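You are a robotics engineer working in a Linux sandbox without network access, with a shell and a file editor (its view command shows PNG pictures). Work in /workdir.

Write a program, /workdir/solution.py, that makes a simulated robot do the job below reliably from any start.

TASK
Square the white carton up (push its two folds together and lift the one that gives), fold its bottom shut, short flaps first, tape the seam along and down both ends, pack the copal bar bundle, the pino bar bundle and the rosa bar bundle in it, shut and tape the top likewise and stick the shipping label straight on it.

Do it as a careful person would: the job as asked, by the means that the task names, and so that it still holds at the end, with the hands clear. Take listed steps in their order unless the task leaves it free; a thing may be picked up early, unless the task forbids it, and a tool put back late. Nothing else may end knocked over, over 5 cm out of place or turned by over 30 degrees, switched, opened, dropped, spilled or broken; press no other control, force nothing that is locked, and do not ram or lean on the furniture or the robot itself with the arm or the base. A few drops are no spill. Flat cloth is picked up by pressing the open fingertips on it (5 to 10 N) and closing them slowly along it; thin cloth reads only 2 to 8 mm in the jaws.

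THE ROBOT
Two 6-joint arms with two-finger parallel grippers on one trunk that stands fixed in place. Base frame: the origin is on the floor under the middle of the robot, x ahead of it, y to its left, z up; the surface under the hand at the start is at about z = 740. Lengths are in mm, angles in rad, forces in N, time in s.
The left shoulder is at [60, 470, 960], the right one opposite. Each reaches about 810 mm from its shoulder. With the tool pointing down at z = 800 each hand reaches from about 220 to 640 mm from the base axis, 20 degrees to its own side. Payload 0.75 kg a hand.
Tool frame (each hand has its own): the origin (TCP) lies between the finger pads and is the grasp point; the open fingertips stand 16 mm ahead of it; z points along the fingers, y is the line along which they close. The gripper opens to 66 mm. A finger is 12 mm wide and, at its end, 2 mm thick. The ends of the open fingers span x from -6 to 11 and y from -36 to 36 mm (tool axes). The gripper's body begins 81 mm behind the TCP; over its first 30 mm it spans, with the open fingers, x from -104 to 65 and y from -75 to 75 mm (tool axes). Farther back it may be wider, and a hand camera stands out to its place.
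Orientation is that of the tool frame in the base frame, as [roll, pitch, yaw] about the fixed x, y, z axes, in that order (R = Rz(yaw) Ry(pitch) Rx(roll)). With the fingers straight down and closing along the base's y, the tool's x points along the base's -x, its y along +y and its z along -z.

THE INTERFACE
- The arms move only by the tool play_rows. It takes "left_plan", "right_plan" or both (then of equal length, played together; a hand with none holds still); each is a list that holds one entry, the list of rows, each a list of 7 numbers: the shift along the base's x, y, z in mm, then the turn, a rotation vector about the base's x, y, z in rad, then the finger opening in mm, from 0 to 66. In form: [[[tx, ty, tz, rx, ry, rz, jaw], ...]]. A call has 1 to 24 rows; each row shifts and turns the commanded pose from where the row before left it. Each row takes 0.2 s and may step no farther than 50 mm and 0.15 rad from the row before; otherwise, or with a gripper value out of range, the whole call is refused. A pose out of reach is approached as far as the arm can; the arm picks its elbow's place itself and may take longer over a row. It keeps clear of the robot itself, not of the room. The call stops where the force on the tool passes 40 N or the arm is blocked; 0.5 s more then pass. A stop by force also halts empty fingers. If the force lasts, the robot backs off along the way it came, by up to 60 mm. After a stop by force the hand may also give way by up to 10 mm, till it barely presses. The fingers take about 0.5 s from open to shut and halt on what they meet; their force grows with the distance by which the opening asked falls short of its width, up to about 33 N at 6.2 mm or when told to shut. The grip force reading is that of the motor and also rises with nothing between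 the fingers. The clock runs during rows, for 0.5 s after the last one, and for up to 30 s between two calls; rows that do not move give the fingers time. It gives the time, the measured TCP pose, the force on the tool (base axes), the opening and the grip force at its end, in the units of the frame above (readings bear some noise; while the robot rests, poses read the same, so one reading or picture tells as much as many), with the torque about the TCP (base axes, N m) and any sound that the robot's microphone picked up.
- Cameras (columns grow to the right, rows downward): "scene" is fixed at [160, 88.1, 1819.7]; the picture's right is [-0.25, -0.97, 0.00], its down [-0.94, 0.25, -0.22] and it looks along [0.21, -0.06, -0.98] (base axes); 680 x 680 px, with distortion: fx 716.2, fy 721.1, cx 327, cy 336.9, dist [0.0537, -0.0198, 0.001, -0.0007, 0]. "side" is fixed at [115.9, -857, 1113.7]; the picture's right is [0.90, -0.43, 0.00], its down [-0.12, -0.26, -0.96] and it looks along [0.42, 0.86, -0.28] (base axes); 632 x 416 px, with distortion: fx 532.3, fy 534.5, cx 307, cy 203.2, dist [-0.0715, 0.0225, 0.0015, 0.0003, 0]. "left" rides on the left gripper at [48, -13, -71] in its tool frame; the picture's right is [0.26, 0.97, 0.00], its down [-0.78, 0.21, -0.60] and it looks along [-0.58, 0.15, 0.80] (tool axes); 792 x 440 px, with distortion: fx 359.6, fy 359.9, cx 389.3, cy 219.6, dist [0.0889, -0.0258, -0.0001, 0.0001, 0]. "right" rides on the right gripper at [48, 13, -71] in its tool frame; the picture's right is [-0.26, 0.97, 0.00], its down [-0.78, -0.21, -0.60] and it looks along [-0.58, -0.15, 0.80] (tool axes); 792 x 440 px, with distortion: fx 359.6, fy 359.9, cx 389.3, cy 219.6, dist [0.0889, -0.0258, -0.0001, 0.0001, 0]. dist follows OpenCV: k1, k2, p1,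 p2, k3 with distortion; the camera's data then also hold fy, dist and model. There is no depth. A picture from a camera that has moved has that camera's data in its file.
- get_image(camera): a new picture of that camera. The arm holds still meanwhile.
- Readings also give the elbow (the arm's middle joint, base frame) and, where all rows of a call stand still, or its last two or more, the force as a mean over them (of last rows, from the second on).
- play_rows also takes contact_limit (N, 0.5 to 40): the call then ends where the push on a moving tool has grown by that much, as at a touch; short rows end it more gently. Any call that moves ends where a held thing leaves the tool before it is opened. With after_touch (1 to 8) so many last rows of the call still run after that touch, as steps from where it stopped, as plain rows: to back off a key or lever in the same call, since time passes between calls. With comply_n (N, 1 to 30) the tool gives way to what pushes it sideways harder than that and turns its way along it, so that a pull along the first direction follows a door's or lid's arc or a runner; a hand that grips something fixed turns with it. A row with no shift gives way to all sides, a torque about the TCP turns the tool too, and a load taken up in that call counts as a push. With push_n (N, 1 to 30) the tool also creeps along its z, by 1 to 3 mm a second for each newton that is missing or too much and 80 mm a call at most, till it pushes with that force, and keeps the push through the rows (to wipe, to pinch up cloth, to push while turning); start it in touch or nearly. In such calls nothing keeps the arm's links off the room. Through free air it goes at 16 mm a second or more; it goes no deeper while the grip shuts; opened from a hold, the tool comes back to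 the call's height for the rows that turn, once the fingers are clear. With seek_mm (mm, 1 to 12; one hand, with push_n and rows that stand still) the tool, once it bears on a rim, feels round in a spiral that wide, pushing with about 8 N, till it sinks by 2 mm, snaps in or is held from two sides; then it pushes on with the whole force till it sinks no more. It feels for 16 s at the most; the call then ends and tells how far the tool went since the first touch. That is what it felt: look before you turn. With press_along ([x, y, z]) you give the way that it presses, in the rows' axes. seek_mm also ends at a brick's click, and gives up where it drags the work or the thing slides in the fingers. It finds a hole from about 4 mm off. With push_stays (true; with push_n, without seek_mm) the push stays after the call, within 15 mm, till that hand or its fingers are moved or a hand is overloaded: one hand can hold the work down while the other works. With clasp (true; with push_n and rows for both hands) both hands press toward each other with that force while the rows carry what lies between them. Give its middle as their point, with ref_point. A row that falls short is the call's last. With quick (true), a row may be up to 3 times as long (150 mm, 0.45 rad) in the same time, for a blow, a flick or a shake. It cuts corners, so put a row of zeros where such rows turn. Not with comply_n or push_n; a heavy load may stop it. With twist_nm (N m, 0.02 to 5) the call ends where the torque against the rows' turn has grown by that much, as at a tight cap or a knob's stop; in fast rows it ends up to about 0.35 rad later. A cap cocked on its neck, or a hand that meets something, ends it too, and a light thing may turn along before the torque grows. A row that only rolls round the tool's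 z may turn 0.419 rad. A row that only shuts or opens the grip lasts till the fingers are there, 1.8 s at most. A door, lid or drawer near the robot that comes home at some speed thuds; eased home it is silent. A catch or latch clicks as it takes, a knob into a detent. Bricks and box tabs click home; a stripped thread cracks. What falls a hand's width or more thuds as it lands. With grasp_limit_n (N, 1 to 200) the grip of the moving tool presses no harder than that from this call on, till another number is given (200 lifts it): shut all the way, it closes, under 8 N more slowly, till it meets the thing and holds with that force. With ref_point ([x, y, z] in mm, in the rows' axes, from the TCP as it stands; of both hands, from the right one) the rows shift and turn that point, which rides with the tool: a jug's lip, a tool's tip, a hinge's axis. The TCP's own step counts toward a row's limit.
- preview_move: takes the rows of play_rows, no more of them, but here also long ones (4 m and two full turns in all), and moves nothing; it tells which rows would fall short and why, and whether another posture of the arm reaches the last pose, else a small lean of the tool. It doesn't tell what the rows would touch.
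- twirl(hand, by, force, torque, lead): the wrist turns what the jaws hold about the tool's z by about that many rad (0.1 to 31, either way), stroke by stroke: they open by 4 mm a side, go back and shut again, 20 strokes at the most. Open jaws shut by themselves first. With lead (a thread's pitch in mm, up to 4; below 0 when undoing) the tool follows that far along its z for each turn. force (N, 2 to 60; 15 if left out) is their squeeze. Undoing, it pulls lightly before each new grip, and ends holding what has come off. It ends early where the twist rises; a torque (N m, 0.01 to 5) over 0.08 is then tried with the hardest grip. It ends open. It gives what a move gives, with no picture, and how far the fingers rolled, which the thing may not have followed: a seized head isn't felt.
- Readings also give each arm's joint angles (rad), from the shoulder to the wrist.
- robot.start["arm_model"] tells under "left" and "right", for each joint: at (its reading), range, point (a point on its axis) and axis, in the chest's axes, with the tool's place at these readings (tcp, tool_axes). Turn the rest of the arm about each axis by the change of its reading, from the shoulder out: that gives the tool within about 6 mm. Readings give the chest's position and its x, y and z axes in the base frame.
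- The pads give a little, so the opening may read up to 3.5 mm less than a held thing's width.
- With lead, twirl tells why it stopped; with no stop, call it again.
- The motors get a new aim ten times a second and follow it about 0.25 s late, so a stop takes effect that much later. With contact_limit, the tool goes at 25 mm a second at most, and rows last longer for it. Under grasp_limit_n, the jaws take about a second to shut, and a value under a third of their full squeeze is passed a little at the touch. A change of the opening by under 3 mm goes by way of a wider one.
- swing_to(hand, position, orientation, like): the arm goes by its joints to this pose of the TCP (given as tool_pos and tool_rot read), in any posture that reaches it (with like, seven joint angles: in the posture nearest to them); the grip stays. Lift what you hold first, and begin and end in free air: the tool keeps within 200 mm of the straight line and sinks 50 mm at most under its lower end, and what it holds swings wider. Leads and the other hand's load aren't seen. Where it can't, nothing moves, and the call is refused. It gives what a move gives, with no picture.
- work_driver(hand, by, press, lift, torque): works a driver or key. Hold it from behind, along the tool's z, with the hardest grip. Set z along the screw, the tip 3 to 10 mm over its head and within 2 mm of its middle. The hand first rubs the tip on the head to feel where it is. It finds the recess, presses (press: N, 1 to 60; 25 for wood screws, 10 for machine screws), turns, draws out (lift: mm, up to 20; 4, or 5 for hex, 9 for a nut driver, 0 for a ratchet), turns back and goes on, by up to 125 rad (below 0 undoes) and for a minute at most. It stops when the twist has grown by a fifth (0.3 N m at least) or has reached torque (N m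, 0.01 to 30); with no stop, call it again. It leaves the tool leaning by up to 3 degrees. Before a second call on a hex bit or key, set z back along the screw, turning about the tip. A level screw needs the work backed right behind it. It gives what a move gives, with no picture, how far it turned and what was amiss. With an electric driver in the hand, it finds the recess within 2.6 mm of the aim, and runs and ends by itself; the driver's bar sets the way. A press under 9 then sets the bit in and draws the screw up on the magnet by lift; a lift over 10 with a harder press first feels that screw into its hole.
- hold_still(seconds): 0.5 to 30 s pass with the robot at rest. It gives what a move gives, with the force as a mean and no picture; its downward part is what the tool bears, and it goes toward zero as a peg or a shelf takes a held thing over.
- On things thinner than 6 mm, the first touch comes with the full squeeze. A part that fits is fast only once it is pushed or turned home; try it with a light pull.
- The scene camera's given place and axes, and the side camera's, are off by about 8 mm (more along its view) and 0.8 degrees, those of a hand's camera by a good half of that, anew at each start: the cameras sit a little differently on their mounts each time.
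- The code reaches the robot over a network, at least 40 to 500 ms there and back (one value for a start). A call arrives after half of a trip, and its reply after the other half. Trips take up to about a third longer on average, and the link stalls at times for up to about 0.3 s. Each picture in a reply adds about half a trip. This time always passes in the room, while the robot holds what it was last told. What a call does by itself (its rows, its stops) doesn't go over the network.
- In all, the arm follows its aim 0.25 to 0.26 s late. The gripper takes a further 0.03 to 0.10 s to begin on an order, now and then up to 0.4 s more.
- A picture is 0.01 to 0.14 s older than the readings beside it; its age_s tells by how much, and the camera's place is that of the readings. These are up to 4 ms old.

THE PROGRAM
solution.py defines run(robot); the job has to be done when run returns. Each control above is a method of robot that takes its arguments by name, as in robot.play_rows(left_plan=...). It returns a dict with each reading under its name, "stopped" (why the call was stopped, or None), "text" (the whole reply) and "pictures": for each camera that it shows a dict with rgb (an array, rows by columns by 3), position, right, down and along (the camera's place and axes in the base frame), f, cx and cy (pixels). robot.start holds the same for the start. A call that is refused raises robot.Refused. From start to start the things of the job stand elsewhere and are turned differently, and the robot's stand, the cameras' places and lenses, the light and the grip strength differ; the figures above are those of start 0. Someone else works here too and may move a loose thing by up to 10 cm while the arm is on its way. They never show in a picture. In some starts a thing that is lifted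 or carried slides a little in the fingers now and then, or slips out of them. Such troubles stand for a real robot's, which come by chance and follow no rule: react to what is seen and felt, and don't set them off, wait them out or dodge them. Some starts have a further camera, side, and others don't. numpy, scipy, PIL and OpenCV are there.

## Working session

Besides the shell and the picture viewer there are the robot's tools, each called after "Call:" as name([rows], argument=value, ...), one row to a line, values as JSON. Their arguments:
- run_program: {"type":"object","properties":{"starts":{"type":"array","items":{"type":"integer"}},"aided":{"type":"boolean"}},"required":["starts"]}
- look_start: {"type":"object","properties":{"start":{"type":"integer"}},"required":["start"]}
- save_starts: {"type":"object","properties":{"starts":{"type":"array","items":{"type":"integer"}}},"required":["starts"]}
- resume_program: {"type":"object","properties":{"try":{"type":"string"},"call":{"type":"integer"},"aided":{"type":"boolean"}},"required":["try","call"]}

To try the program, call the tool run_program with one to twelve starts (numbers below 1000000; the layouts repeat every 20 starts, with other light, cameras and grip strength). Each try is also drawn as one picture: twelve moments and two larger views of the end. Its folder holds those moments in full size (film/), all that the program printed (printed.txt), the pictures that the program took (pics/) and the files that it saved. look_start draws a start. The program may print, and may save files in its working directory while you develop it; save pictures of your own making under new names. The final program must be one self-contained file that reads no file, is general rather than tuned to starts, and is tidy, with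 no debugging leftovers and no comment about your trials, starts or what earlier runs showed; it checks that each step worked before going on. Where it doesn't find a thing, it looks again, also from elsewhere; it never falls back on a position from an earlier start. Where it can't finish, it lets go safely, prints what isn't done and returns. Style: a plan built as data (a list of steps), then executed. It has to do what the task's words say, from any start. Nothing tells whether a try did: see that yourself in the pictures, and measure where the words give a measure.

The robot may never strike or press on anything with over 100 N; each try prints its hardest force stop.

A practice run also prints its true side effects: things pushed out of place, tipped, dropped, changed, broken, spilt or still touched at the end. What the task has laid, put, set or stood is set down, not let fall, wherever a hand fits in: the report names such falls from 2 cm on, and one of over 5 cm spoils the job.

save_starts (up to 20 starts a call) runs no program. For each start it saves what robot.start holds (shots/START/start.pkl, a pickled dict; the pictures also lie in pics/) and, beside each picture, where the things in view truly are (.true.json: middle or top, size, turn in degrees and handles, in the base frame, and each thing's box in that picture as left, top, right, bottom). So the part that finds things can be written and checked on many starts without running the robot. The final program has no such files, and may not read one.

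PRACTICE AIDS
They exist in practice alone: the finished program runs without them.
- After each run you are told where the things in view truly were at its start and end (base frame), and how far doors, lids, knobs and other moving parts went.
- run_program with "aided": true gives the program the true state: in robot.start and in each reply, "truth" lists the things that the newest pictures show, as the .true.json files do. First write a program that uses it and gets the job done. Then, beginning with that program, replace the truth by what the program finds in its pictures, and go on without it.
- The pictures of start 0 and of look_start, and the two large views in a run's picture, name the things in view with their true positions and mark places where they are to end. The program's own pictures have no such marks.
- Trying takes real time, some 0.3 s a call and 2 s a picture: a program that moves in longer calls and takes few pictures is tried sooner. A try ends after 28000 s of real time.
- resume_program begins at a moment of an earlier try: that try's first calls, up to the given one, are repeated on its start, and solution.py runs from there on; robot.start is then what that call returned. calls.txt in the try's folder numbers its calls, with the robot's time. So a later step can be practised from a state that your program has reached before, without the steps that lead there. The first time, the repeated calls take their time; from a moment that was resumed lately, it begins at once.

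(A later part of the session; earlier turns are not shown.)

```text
truly, at the start (base frame, mm): white carton middle [430.0, -221.0, 742.0], turned -87.0 degrees; copal bar bundle middle [352.0, -63.0, 753.0], turned -96.0 degrees; white carton inside top [388.0, -223.0, 808.0], turned -87.0 degrees; pino bar bundle middle [351.0, 29.0, 753.0], turned -112.0 degrees; rosa bar bundle middle [344.0, 203.0, 753.0], turned 83.0 degrees; shipping label middle [536.0, 111.0, 815.0], turned -81.0 degrees; white carton left bottom flap middle [350.0, -185.0, 748.0], turned to 0.0 degrees (shut 90.0, open 0.0); white carton front bottom flap middle [349.0, -225.0, 742.0], turned to 0.0 degrees (shut 90.0, open 0.0); white carton left wall middle [428.0, -181.0, 748.0], turned to 2.0 degrees (shut 90.0, open 0.0); label feeder middle [574.0, 117.0, 777.0], turned -81.0 degrees; white carton back bottom flap middle [356.0, -355.0, 750.0], turned to 0.0 degrees (shut 90.0, open 0.0); white carton left top flap middle [505.0, -177.0, 748.0], turned to 0.0 degrees (shut 90.0, open 0.0); white carton back wall middle [437.0, -351.0, 750.0], turned to 178.0 degrees (shut 90.0, open 0.0); white carton front top flap middle [511.0, -217.0, 742.0], turned to 0.0 degrees (shut 90.0, open 0.0); white carton right bottom flap middle [362.0, -395.0, 744.0], turned to -0.0 degrees (shut 90.0, open 0.0); white carton right wall middle [439.0, -391.0, 744.0], turned to 2.0 degrees (shut 90.0, open 0.0)
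truly, at the end (base frame, mm): white carton middle [290.0, -195.0, 790.0], turned 133.0 degrees; pino bar bundle middle [370.0, -112.0, 760.0], turned -137.0 degrees; shipping label middle [316.0, -165.0, 840.0], turned -137.0 degrees; red tape gun middle [461.0, -528.0, 769.0], turned 1.0 degrees; clear sliding lid middle [365.0, 618.0, 749.0], turned -90.0 degrees; white carton left top flap middle [388.0, -203.0, 834.0], turned to 89.9 degrees (shut 90.0, open 0.0); canela bar bundle middle [535.0, 613.0, 757.0], turned 0.0 degrees; white carton left wall middle [411.0, -227.0, 790.0], turned to 88.9 degrees (shut 90.0, open 0.0); white carton front top flap middle [314.0, -173.0, 838.0], turned to 90.3 degrees (shut 90.0, open 0.0); white carton back top flap middle [362.0, -125.0, 838.0], turned to 90.2 degrees (shut 90.0, open 0.0)
truly, parts that move: white carton left bottom flap turns from 90 (shut) to 0 (open) degrees: 0 at the start, -0.3 to 146.9 on the way, 89.6 at the end; white carton front bottom flap turns from 90 (shut) to 0 (open) degrees: 0 at the start, 0 to 90.4 on the way, 90 at the end; white carton left wall turns from 90 (shut) to 0 (open) degrees: 2 at the start, 2 to 135 on the way, 88.9 at the end; white carton back bottom flap turns from 90 (shut) to 0 (open) degrees: 0 at the start, -0.4 to 90.4 on the way, 90 at the end; white carton left top flap turns from 90 (shut) to 0 (open) degrees: 0 at the start, 0 to 146.8 on the way, 89.9 at the end; white carton back wall turns from 90 (shut) to 0 (open) degrees: 178 at the start, 45 to 178 on the way, 91.1 at the end; white carton front top flap turns from 90 (shut) to 0 (open) degrees: 0 at the start, -77.5 to 90.4 on the way, 90.3 at the end; white carton right bottom flap turns from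 90 (shut) to 0 (open) degrees: -0 at the start, -1.3 to 152.4 on the way, 89.7 at the end
The carton is packed, taped and labelled.

start 128: the program ran to its end; ended at 717 s after 317 calls; force stops 0; side effects: order gun on the floor; picture: runs/084_start128/film.png
truly, at the start (base frame, mm): white carton middle [410.0, -164.0, 742.0], turned -118.0 degrees; copal bar bundle middle [386.0, 20.0, 753.0], turned -86.0 degrees; white carton inside top [373.0, -145.0, 808.0], turned -118.0 degrees; pino bar bundle middle [423.0, 98.0, 753.0], turned -93.0 degrees; rosa bar bundle middle [419.0, 229.0, 753.0], turned 135.0 degrees; shipping label middle [614.0, 134.0, 815.0], turned -105.0 degrees; white carton left wall middle [429.0, -129.0, 748.0], turned to 2.0 degrees (shut 90.0, open 0.0); white carton front bottom flap middle [338.0, -126.0, 742.0], turned to 0.0 degrees (shut 90.0, open 0.0); white carton back wall middle [350.0, -279.0, 750.0], turned to 178.0 degrees (shut 90.0, open 0.0); white carton left bottom flap middle [360.0, -93.0, 748.0], turned to 0.0 degrees (shut 90.0, open 0.0); white carton back bottom flap middle [278.0, -241.0, 750.0], turned to 0.0 degrees (shut 90.0, open 0.0); white carton front top flap middle [482.0, -202.0, 742.0], turned to 0.0 degrees (shut 90.0, open 0.0); white carton left top flap middle [497.0, -165.0, 748.0], turned to 0.0 degrees (shut 90.0, open 0.0); white carton back top flap middle [422.0, -317.0, 750.0], turned to 0.0 degrees (shut 90.0, open 0.0); white carton right bottom flap middle [263.0, -279.0, 744.0], turned to -0.0 degrees (shut 90.0, open 0.0); label feeder middle [651.0, 125.0, 777.0], turned -105.0 degrees
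truly, at the end (base frame, mm): white carton middle [390.0, -108.0, 854.0], turned 135.0 degrees; copal bar bundle middle [302.0, 210.0, 753.0], turned 180.0 degrees; white carton inside top [343.0, -155.0, 896.0], turned 135.0 degrees; pino bar bundle middle [570.0, 208.0, 753.0], turned -68.0 degrees; rosa bar bundle middle [419.0, 229.0, 753.0], turned 135.0 degrees; shipping label middle [614.0, 134.0, 815.0], turned -105.0 degrees; white carton back bottom flap middle [310.0, -179.0, 922.0], turned to 52.7 degrees (shut 90.0, open 0.0); white carton right bottom flap middle [287.0, -102.0, 897.0], turned to 91.6 degrees (shut 90.0, open 0.0); white carton right wall middle [265.0, -77.0, 854.0], turned to 87.0 degrees (shut 90.0, open 0.0); white carton back wall middle [291.0, -198.0, 854.0], turned to 93.0 degrees (shut 90.0, open 0.0); white carton front bottom flap middle [371.0, -126.0, 922.0], turned to 53.2 degrees (shut 90.0, open 0.0); white carton left bottom flap middle [394.0, -203.0, 899.0], turned to 88.9 degrees (shut 90.0, open 0.0); white carton left wall middle [416.0, -228.0, 854.0], turned to 87.0 degrees (shut 90.0, open 0.0); white carton right top flap middle [265.0, -77.0, 777.0], turned to 0.0 degrees (shut 90.0, open 0.0); white carton back top flap middle [292.0, -197.0, 773.0], turned to 1.4 degrees (shut 90.0, open 0.0); white carton front top flap middle [390.0, -107.0, 773.0], turned to -0.3 degrees (shut 90.0, open 0.0)
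truly, parts that move: white carton left wall turns from 90 (shut) to 0 (open) degrees: 2 at the start, 2 to 135 on the way, 87 at the end; white carton front bottom flap turns from 90 (shut) to 0 (open) degrees: 0 at the start, 0 to 90.4 on the way, 53.2 at the end; white carton back wall turns from 90 (shut) to 0 (open) degrees: 178 at the start, 45 to 178 on the way, 93 at the end; white carton left bottom flap turns from 90 (shut) to 0 (open) degrees: 0 at the start, -2.3 to 146.4 on the way, 88.9 at the end; white carton back bottom flap turns from 90 (shut) to 0 (open) degrees: 0 at the start, -0.7 to 90.4 on the way, 52.7 at the end; white carton front top flap turns from 90 (shut) to 0 (open) degrees: 0 at the start, -0.3 to 2.8 on the way, -0.3 at the end; white carton left top flap turns from 90 (shut) to 0 (open) degrees: 0 at the start, 0 to 0 on the way, 0 at the end; white carton back top flap turns from 90 (shut) to 0 (open) degrees: 0 at the start, -0.3 to 1.5 on the way, 1.4 at the end
Could not tape the bottom: a move was cut short (stopped in row 16 (right hand): the held thing left the tool; the commanded pose is now the measured one).
Could not have the tape gun ready for the bottom: the gun is not to be seen.
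Could not have the tape gun ready for the bottom: the gun is not to be seen.
Could not have the tape gun ready for the bottom: the gun is not to be seen.
Could not have the tape gun ready for the bottom: the gun is not to be seen.
Not done: have the tape gun ready for the bottom; place the carton to shut its bottom; fold the short bottom flaps; fold the long bottom flaps; take the tape gun for the bottom; tape the bottom; lay the tape gun back after the bottom; check the tape on the bottom; place the carton to turn it over; turn the carton over; place the carton to pack it; spread the long top flaps; pack the copal bundle; pack the pino bundle; part the packed bundles; pack the rosa bundle; have the tape gun ready for the top; place the carton to shut its top; fold the short top flaps; fold the long top flaps; take the tape gun for the top; tape the top; lay the tape gun back after the top; check the tape on the top; place the carton to label it; stick the label on.

start 129: the program ran to its end; ended at 1096 s after 554 calls; force stops 0; side effects: none; picture: runs/084_start129/film.png
truly, at the start (base frame, mm): white carton middle [371.0, -207.0, 742.0], turned -60.0 degrees; copal bar bundle middle [370.0, -26.0, 753.0], turned -81.0 degrees; white carton inside top [335.0, -229.0, 808.0], turned -60.0 degrees; pino bar bundle middle [296.0, 41.0, 753.0], turned -91.0 degrees; rosa bar bundle middle [332.0, 183.0, 753.0], turned 60.0 degrees; shipping label middle [537.0, 45.0, 815.0], turned -89.0 degrees; white carton left wall middle [351.0, -173.0, 748.0], turned to 2.0 degrees (shut 90.0, open 0.0); white carton left bottom flap middle [284.0, -212.0, 748.0], turned to 0.0 degrees (shut 90.0, open 0.0); white carton front bottom flap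 middle [301.0, -249.0, 742.0], turned to 0.0 degrees (shut 90.0, open 0.0); white carton left top flap middle [417.0, -134.0, 748.0], turned to 0.0 degrees (shut 90.0, open 0.0); white carton front top flap middle [441.0, -166.0, 742.0], turned to 0.0 degrees (shut 90.0, open 0.0); white carton back wall middle [437.0, -319.0, 750.0], turned to 178.0 degrees (shut 90.0, open 0.0); white carton back bottom flap middle [367.0, -361.0, 750.0], turned to 0.0 degrees (shut 90.0, open 0.0); white carton back top flap middle [507.0, -278.0, 750.0], turned to 0.0 degrees (shut 90.0, open 0.0); white carton right wall middle [457.0, -354.0, 744.0], turned to 2.0 degrees (shut 90.0, open 0.0); white carton right bottom flap middle [391.0, -393.0, 744.0], turned to -0.0 degrees (shut 90.0, open 0.0)
truly, at the end (base frame, mm): white carton middle [281.0, -225.0, 790.0], turned 128.0 degrees; pino bar bundle middle [371.0, -154.0, 760.0], turned -142.0 degrees; shipping label middle [304.0, -199.0, 840.0], turned -142.0 degrees; red tape gun middle [387.0, -580.0, 769.0], turned 30.0 degrees; clear sliding lid middle [315.0, 618.0, 749.0], turned -90.0 degrees; white carton left top flap middle [376.0, -240.0, 834.0], turned to 89.9 degrees (shut 90.0, open 0.0); white carton left wall middle [398.0, -265.0, 790.0], turned to 87.2 degrees (shut 90.0, open 0.0); white carton front top flap middle [307.0, -205.0, 838.0], turned to 90.1 degrees (shut 90.0, open 0.0); canela bar bundle middle [485.0, 613.0, 757.0], turned 0.0 degrees; white carton back top flap middle [356.0, -158.0, 838.0], turned to 90.2 degrees (shut 90.0, open 0.0); white carton front bottom flap middle [307.0, -205.0, 742.0], turned to 90.0 degrees (shut 90.0, open 0.0); white carton right top flap middle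 [287.0, -122.0, 833.0], turned to 91.8 degrees (shut 90.0, open 0.0)
truly, parts that move: white carton left wall turns from 90 (shut) to 0 (open) degrees: 2 at the start, 2 to 135 on the way, 87.2 at the end; white carton left bottom flap turns from 90 (shut) to 0 (open) degrees: 0 at the start, -0.8 to 145.8 on the way, 89.6 at the end; white carton front bottom flap turns from 90 (shut) to 0 (open) degrees: 0 at the start, -0.1 to 90.4 on the way, 90 at the end; white carton left top flap turns from 90 (shut) to 0 (open) degrees: 0 at the start, 0 to 146.4 on the way, 89.9 at the end; white carton front top flap turns from 90 (shut) to 0 (open) degrees: 0 at the start, -59.3 to 90.4 on the way, 90.1 at the end; white carton back wall turns from 90 (shut) to 0 (open) degrees: 178 at the start, 45 to 178 on the way, 92.8 at the end; white carton back bottom flap turns from 90 (shut) to 0 (open) degrees: 0 at the start, -0.2 to 90.4 on the way, 90 at the end; white carton back top flap turns from 90 (shut) to 0 (open) degrees: 0 at the start, -60.9 to 90.4 on the way, 90.2 at the end
Could not pack the pino bundle: the hand is caught in the carton.
The carton is packed, taped and labelled.
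```

```bash
cd /workdir; ls; ls runs | tail -30; ls runs/084_start120; cat runs/084_start120/printed.txt; cat runs/084_start128/printed.txt; wc -l dev/src/*
```

```text
__pycache__
dev
pics
runs
shots
solution.py
start0
v
078_start98
078_start99
079_start86
080_start98
081_start86
082_start101
083_start106
083_start107
083_start108
083_start109
083_start111
083_start112
083_start113
083_start114
083_start115
083_start116
083_start119
083_start86
084_start117
084_start118
084_start120
084_start121
084_start122
084_start123
084_start124
084_start125
084_start126
084_start127
084_start128
084_start129
calls.txt
film
film.png
pics
printed.txt
solution.py
Could not pack the pino bundle: a move was cut short (stopped in row 8 (left hand): the held thing left the tool; the commanded pose is now the measured one).
Could not pack the pino bundle: the pino bundle is not in the hand.
Could not pack the pino bundle: there is no room to move a bundle.
Could not pack the pino bundle: there is no room to move a bundle.
Not done: pack the pino bundle; part the packed bundles; pack the rosa bundle; have the tape gun ready for the top; place the carton to shut its top; fold the short top flaps; fold the long top flaps; take the tape gun for the top; tape the top; lay the tape gun back after the top; check the tape on the top; place the carton to label it; stick the label on.
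Could not tape the bottom: a move was cut short (stopped in row 16 (right hand): the held thing left the tool; the commanded pose is now the measured one).
Could not have the tape gun ready for the bottom: the gun is not to be seen.
Could not have the tape gun ready for the bottom: the gun is not to be seen.
Could not have the tape gun ready for the bottom: the gun is not to be seen.
Could not have the tape gun ready for the bottom: the gun is not to be seen.
Not done: have the tape gun ready for the bottom; place the carton to shut its bottom; fold the short bottom flaps; fold the long bottom flaps; take the tape gun for the bottom; tape the bottom; lay the tape gun back after the bottom; check the tape on the bottom; place the carton to turn it over; turn the carton over; place the carton to pack it; spread the long top flaps; pack the copal bundle; pack the pino bundle; part the packed bundles; pack the rosa bundle; have the tape gun ready for the top; place the carton to shut its top; fold the short top flaps; fold the long top flaps; take the tape gun for the top; tape the top; lay the tape gun back after the top; check the tape on the top; place the carton to label it; stick the label on.
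   114 dev/src/00_head.py
    63 dev/src/05_shapes.py
    97 dev/src/10_arm.py
   169 dev/src/20_cam.py
   218 dev/src/30_rig.py
   212 dev/src/35_room.py
   300 dev/src/40_things.py
   232 dev/src/45_sight.py
    82 dev/src/50_start.py
   134 dev/src/55_bundles.py
   219 dev/src/60_carton.py
   377 dev/src/65_flaps.py
   156 dev/src/70_plan.py
  2373 total
```

```bash
cd /workdir/dev; cat src/70_plan*; cat src/55_bundles*
```

```text
# ---------------------------------------------------------------- where the carton is worked on

class Station:
    """A kind of work on the carton: about where the arms do it best, and the motions that it takes."""

    offsets = vec(mixes((0, 18, -18, 36, -36, 55), (0, -18, 18, -36, 36, -52, -70, -90), (0, -6, 6, -12, 12)))

    def __init__(self, usual, motions, drifts=()):
        self.usual, self.motions = vec(usual), motions
        self.drifts = drifts   # degrees by which the carton may turn during the work

    def margin(self, rig, mover, place, enough):
        def rooms():
            yield there.carton.foot[0] - rig.bench_front - 40
            yield clearance(there.carton, rig.blocks("carton") + [STAND]) - 5
            for motion, *arguments in self.motions(there):
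                yield motion.room(there, *arguments, enough=enough)
            for drift in self.drifts:
                turned = rig.supposing(rig.carton.placed(*place + drift * Z))
                spare = motion.room(turned, *arguments, enough=min(enough, 20 * enough) - AMPLE) + AMPLE
                yield max(spare, spare / 20)
            if mover:
                yield mover.room(rig, place, enough=enough - 5) + 5

        there = rig.supposing(rig.carton.placed(*place))
        return least(rooms(), enough)

    def best_place(self, rig, mover=None):
        """The place with the most room, among those that the mover can bring the carton to, and that room."""
        return best(functools.partial(self.margin, rig, mover), self.usual + self.offsets, -4)


SQUARING = Station((395, -100, -84), lambda rig: [(squaring,), (upending, TAPING.usual)])
TAPING = Station((355, -150, -40), lambda rig: [(short_folding,), (long_folding,), (taping, LEAST_STEEP)], (-5, 3))
TURNING = Station((350, -110, -62), lambda rig: [(turning,)])
PACKING = Station((347, -100, -62), lambda rig: [(parting,), *((spreading, arm) for arm in rig.arms),
                                                 *((fetching, name, slot(rig, name))
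                                                   for name in BUNDLES if name in rig.things)])
LABELLING = Station((368, -135, -55), lambda rig: [(labelling,)])


def bring(rig, station):
    """Move the carton, unless it is square and there is room for the work where it is."""
    miss = np.zeros(3)
    for attempt in range(3):
        carton = rig.carton
        room = station.margin(rig, None, carton.place, -4)
        square = not carton.stands or abs(carton.opened - 90) < (5, 6, 7)[attempt]
        if square and room > (4, 1, -3)[attempt] or carton.opened > 60 and not carton.stands:
            return
        mover = dragging if not carton.stands else carrying if np.abs(carton.folds[SHORT]).max() < 35 else clasping
        place, more = station.best_place(rig, mover)
        if square and room > max(more - 3, -3):
            return
        check(attempt < 2, "the carton does not stay where it is put")
        if more < -3:
            shove(rig, station.usual)
            locate(rig, "carton")
            continue
        if attempt and mover.room(rig, place + miss) > 0:
            place = place + miss
        rig.go(*approach(rig, "carton", mover, place))
        locate(rig, "carton")
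        miss = np.clip(place - rig.carton.place, -5, 5)


# ---------------------------------------------------------------- the plan

class Step:
    """What is to be done, how, and how many steps before it are to be done again if it fails."""

    def __init__(self, title, action, *arguments, back=0):
        self.title, self.action, self.arguments, self.back = title, action, arguments, back


def shutting(end):
    return [Step(f"have the tape gun ready for the {end}", return_gun),
            Step(f"place the carton to shut its {end}", bring, TAPING),
            Step(f"fold the short {end} flaps", fold_short_flaps, back=1),
            Step(f"fold the long {end} flaps", fold_long_flaps, back=2),
            Step(f"take the tape gun for the {end}", take_gun, back=4),
            Step(f"tape the {end}", tape_seam, back=5),
            Step(f"lay the tape gun back after the {end}", return_gun),
            Step(f"check the tape on the {end}", check_tape, back=6)]


PLAN = [Step("calibrate the arms and cameras", calibrate),
        Step("find the things", survey, back=1),
        *(Step(f"lay the {name} bundle aside", make_room, name) for name in BUNDLES[::-1]),
        Step("place the flat carton", bring, SQUARING),
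        Step("square the carton", square_up, back=1),
        Step("stand the carton bottom up", stand_up),
        *shutting("bottom"),
        Step("place the carton to turn it over", bring, TURNING),
        Step("turn the carton over", turn_over),
        Step("place the carton to pack it", bring, PACKING),
        Step("spread the long top flaps", spread_long_flaps, back=1),
        Step("pack the copal bundle", pack, "copal"),
        Step("pack the pino bundle", pack, "pino"),
        Step("part the packed bundles", part_bundles),
        Step("pack the rosa bundle", pack, "rosa"),
        *shutting("top"),
        Step("place the carton to label it", bring, LABELLING),
        Step("stick the label on", stick_label)]
TRIES = 4


def let_go(rig):
    """Lay down what the hands hold, and take them clear."""
    for arm in rig.arms:
        if arm.width < 10:
            arm.carried = 0.0, Z
        p, R = arm.goal
        away = [Way(*within_reach(arm, p + Z * up - R[:, 2] * back, R), speed=60) for up, back in ((25, 15), (75, 45))]
        jaw = None if arm.carried[0] else min(arm.width + 12, 66)
        rig.go({arm: [Way(jaw=jaw, rows=4), *away[:1 + (p[2] < TABLE + 220)]]}, grasp_limit_n=200)
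    lay_gun_down(rig)
    rig.park(*rig.arms)


def attempt(rig, title, action, *arguments):
    try:
        action(rig, *arguments)
    except Trouble as trouble:
        print(f"Could not {title}: {trouble}.")
        return False
    return True


def recover(rig):
    """Take the hands clear and look for the carton; tell whether the work can go on."""
    def insist(*step):
        return any(attempt(rig, *step) for _ in range(TRIES))

    insist("take the hands clear", let_go)
    return rig.bare is None or insist("find the carton again", locate, "carton")


def execute(rig, index=0):
    failures = collections.Counter()
    while index < len(PLAN):
        step = PLAN[index]
        if attempt(rig, step.title, step.action, *step.arguments):
            index += 1
            continue
        failures[step] += 1
        if not recover(rig) or failures[step] == TRIES:
            print("Not done: " + "; ".join(step.title for step in PLAN[index:]) + ".")
            return
        index -= step.back
    if attempt(rig, "take the hands clear", let_go):
        print("The carton is packed, taped and labelled.")


def run(robot):
    execute(Rig(robot))
# ---------------------------------------------------------------- steps: the bundles

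WORK_AREA = Block((330, -250, TABLE), (190, 370, 200))   # what both hands reach, with room for them
FLOOR = 2 * CARD
SLOTS = dict(zip(BUNDLES, (-1, 1, 0)))                   # near side, far side, middle


def lowering(arm, states, grip):
    """Phases that take a bundle through the states, let go of it and go back."""
    yield {arm: [state.brought(grip, speed=100) for state in states] + [stay()]}
    yield {arm: [stay(4, jaw=38)] + [state.gripped(grip, speed=100) for state in states[-2::-1]]}


@Motion("move a bundle", (10, 20, 28), (0, 20, -20), (0, 180), (10, 30, -5), touches=("carton",))
def fetching(rig, name, states, lean, along, about, draw):
    bundle = rig.things[name]
    bundle = changed(bundle, R=bundle.R @ level(about))
    grip = vec(along, 0, 13.5), leaning(X, lean, -X)
    raised = bundle.shifted(32 * Z - draw * bundle.R[:, 0] * bundle.R[0, 0])
    yield {rig.left: [bundle.gripped(grip, 100 * Z, jaw=48, hop=True)]}
    yield {rig.left: [bundle.gripped(grip, 18 * Z), bundle.gripped(grip, speed=30), stay(2), stay(4, jaw=0)]}
    yield {rig.left: [raised.brought(grip, speed=80), raised.shifted(Z * (states[0].p - raised.p)).brought(grip),
                      states[0].brought(grip, hop=True)]}
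    yield from lowering(rig.left, states, grip)


def band_offset(view, bundle):
    """How far along the bundle the hand's view shows its 50 mm wide band off the middle; None if it is not seen."""
    points = bundle.p + np.mgrid[-75:76, -10:11:5, 24:25].T[0] @ bundle.R.T
    _, green, blue = view.colours(points).T
    tint = np.median(np.abs(blue / green - 0.93) * (view.pixels(points)[0] > 3), axis=1)
    rise = np.correlate(tint, np.repeat((-1, 1), 12) / 12)
    contrast = np.minimum(rise[:-50], -rise[50:])
    return contrast.argmax() - len(contrast) / 2 if contrast.max() > 0.016 else None


def move_bundle(rig, name, states):
    arm = rig.left

    def holds():
        return 20 < arm.width < 40

    def go_holding(phase):
        rig.go(phase)
        check(holds(), f"the {name} bundle is not in the hand")

    def seen_grip():
        views = rig.glance(arm)
        if lying.top != "band":
            return grip_on(rig, arm, name, meant, (8, 0, 3, 0, 6), views) or meant
        offset = band_offset(views[-1], lying.held(arm.tip, arm.pose[1], meant))
        if offset is None:
            return None
        grip = meant[0] - offset * X, meant[1]
        return grip_on(rig, arm, name, grip, (2, 0, 3, 0, 6), views) or grip

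    rig.park(rig.right)
    take, carry, *_ = approach(rig, name, fetching, name, states)
    lying, meant = rig.things[name], states[0].grip(carry[arm][-1].tip, carry[arm][-1].R)
    go_holding(take)
    taken = seen_grip()
    check(taken and abs(taken[0][0] - meant[0][0]) < 18, f"the {name} bundle has moved")
    try:
        go_holding(carry)
        lower, leave = lowering(arm, states, ((seen_grip() or taken)[0], meant[1]))
        go_holding(lower)
    except Trouble:
        if holds():
            raised, high, over = carry[arm]
            rig.go({arm: [Way(by=Z * (over.tip - arm.tip), speed=80), changed(high, hop=True)]},
                   *lowering(arm, [raised.leaves, lying], meant))
        raise
    rig.go(leave)


def make_room(rig, name):
    """Lay a bundle aside if it lies where the carton is to be worked on."""
    def states(place):
        return [bundle.placed(*place).shifted(Z * up) for up in (40, 10, 0.5)]

    def margin(place, enough):
        there = bundle.placed(*place)
        points = there.points()
        if WORK_AREA.distance(points).min() < 0 or not rig.is_bare(there.p + (points - there.p) * 1.15):
            return -np.inf
        gap = clearance(there, rig.blocks(name)) - 18
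        return gap if gap <= enough else min(gap, fetching.room(rig, name, states(place), enough=enough))

    if WORK_AREA.distance(rig.things[name].points()).min() > -3:
        return
    locate(rig, name, rig.glance())
    bundle = rig.things[name]
    places = sorted(itertools.product(range(280, 660, 20), range(140, 480, 15), (0, -25, 25, -50, -90)),
                    key=lambda place: norm(place[:2] - bundle.p[:2]) + abs(place[2]) / 2)
    move_bundle(rig, name, states(choose("lay a bundle aside", margin, places)))
    rig.go({rig.left: [Way(by=70 * Z)]})
    locate(rig, name, rig.glance(rig.left))
    check(WORK_AREA.distance(rig.things[name].points()).min() > -12, f"the {name} bundle is still in the way")


def slot(rig, name):
    """The states of a bundle on its way down into the carton; at the sides it leans, for the hand's sake."""
    carton, (foot, u, n), side = rig.carton, rig.carton.axes, SLOTS[name]
    foot = foot - sum(out * FLAP / 2 * sin(np.clip(carton.fold(out), 0, 22)) for out in (u, -u))
    bundle = changed(rig.things[name], R=turn(u, 11 * side) @ frame(Z, u))
    return [changed(bundle, p=foot + n * side * out + Z * (FLOOR + 1.3 + 3 * abs(side) + up))
            for out, up in ((18, 180), (27, 25), (30, 0))]


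def pack(rig, name):
    move_bundle(rig, name, slot(rig, name))
    check(norm(rig.left.pose[0] - rig.left.goal[0]) < 10, "the hand is caught in the carton")
    del rig.things[name]
    locate(rig, "carton", rig.glance(rig.left))


@Motion("part the bundles", (10, 20, 28), touches=("carton",))
def parting(rig, lean):
    foot, u, _ = rig.carton.axes
    yield {rig.left: [Way(tip=foot + 200 * Z, R=leaning(u, lean, -u), jaw=0, hop=True), Way(tip=foot + 45 * Z),
                      Way(tip=foot + 14 * Z, speed=60), *(stay(jaw=jaw) for jaw in range(16, 53, 6)), stay(3)]}
    yield {rig.left: [stay(2, jaw=20), Way(tip=foot + 200 * Z)]}


def part_bundles(rig):
    """Push the first two bundles to the walls, so that the third can lie between them."""
    spread, leave = parting.plan(rig)
    rig.go(spread)
    width = rig.left.width
    rig.go(leave)
    check(width > 44, "the bundles do not part")
    locate(rig, "carton", rig.glance(rig.left))
```

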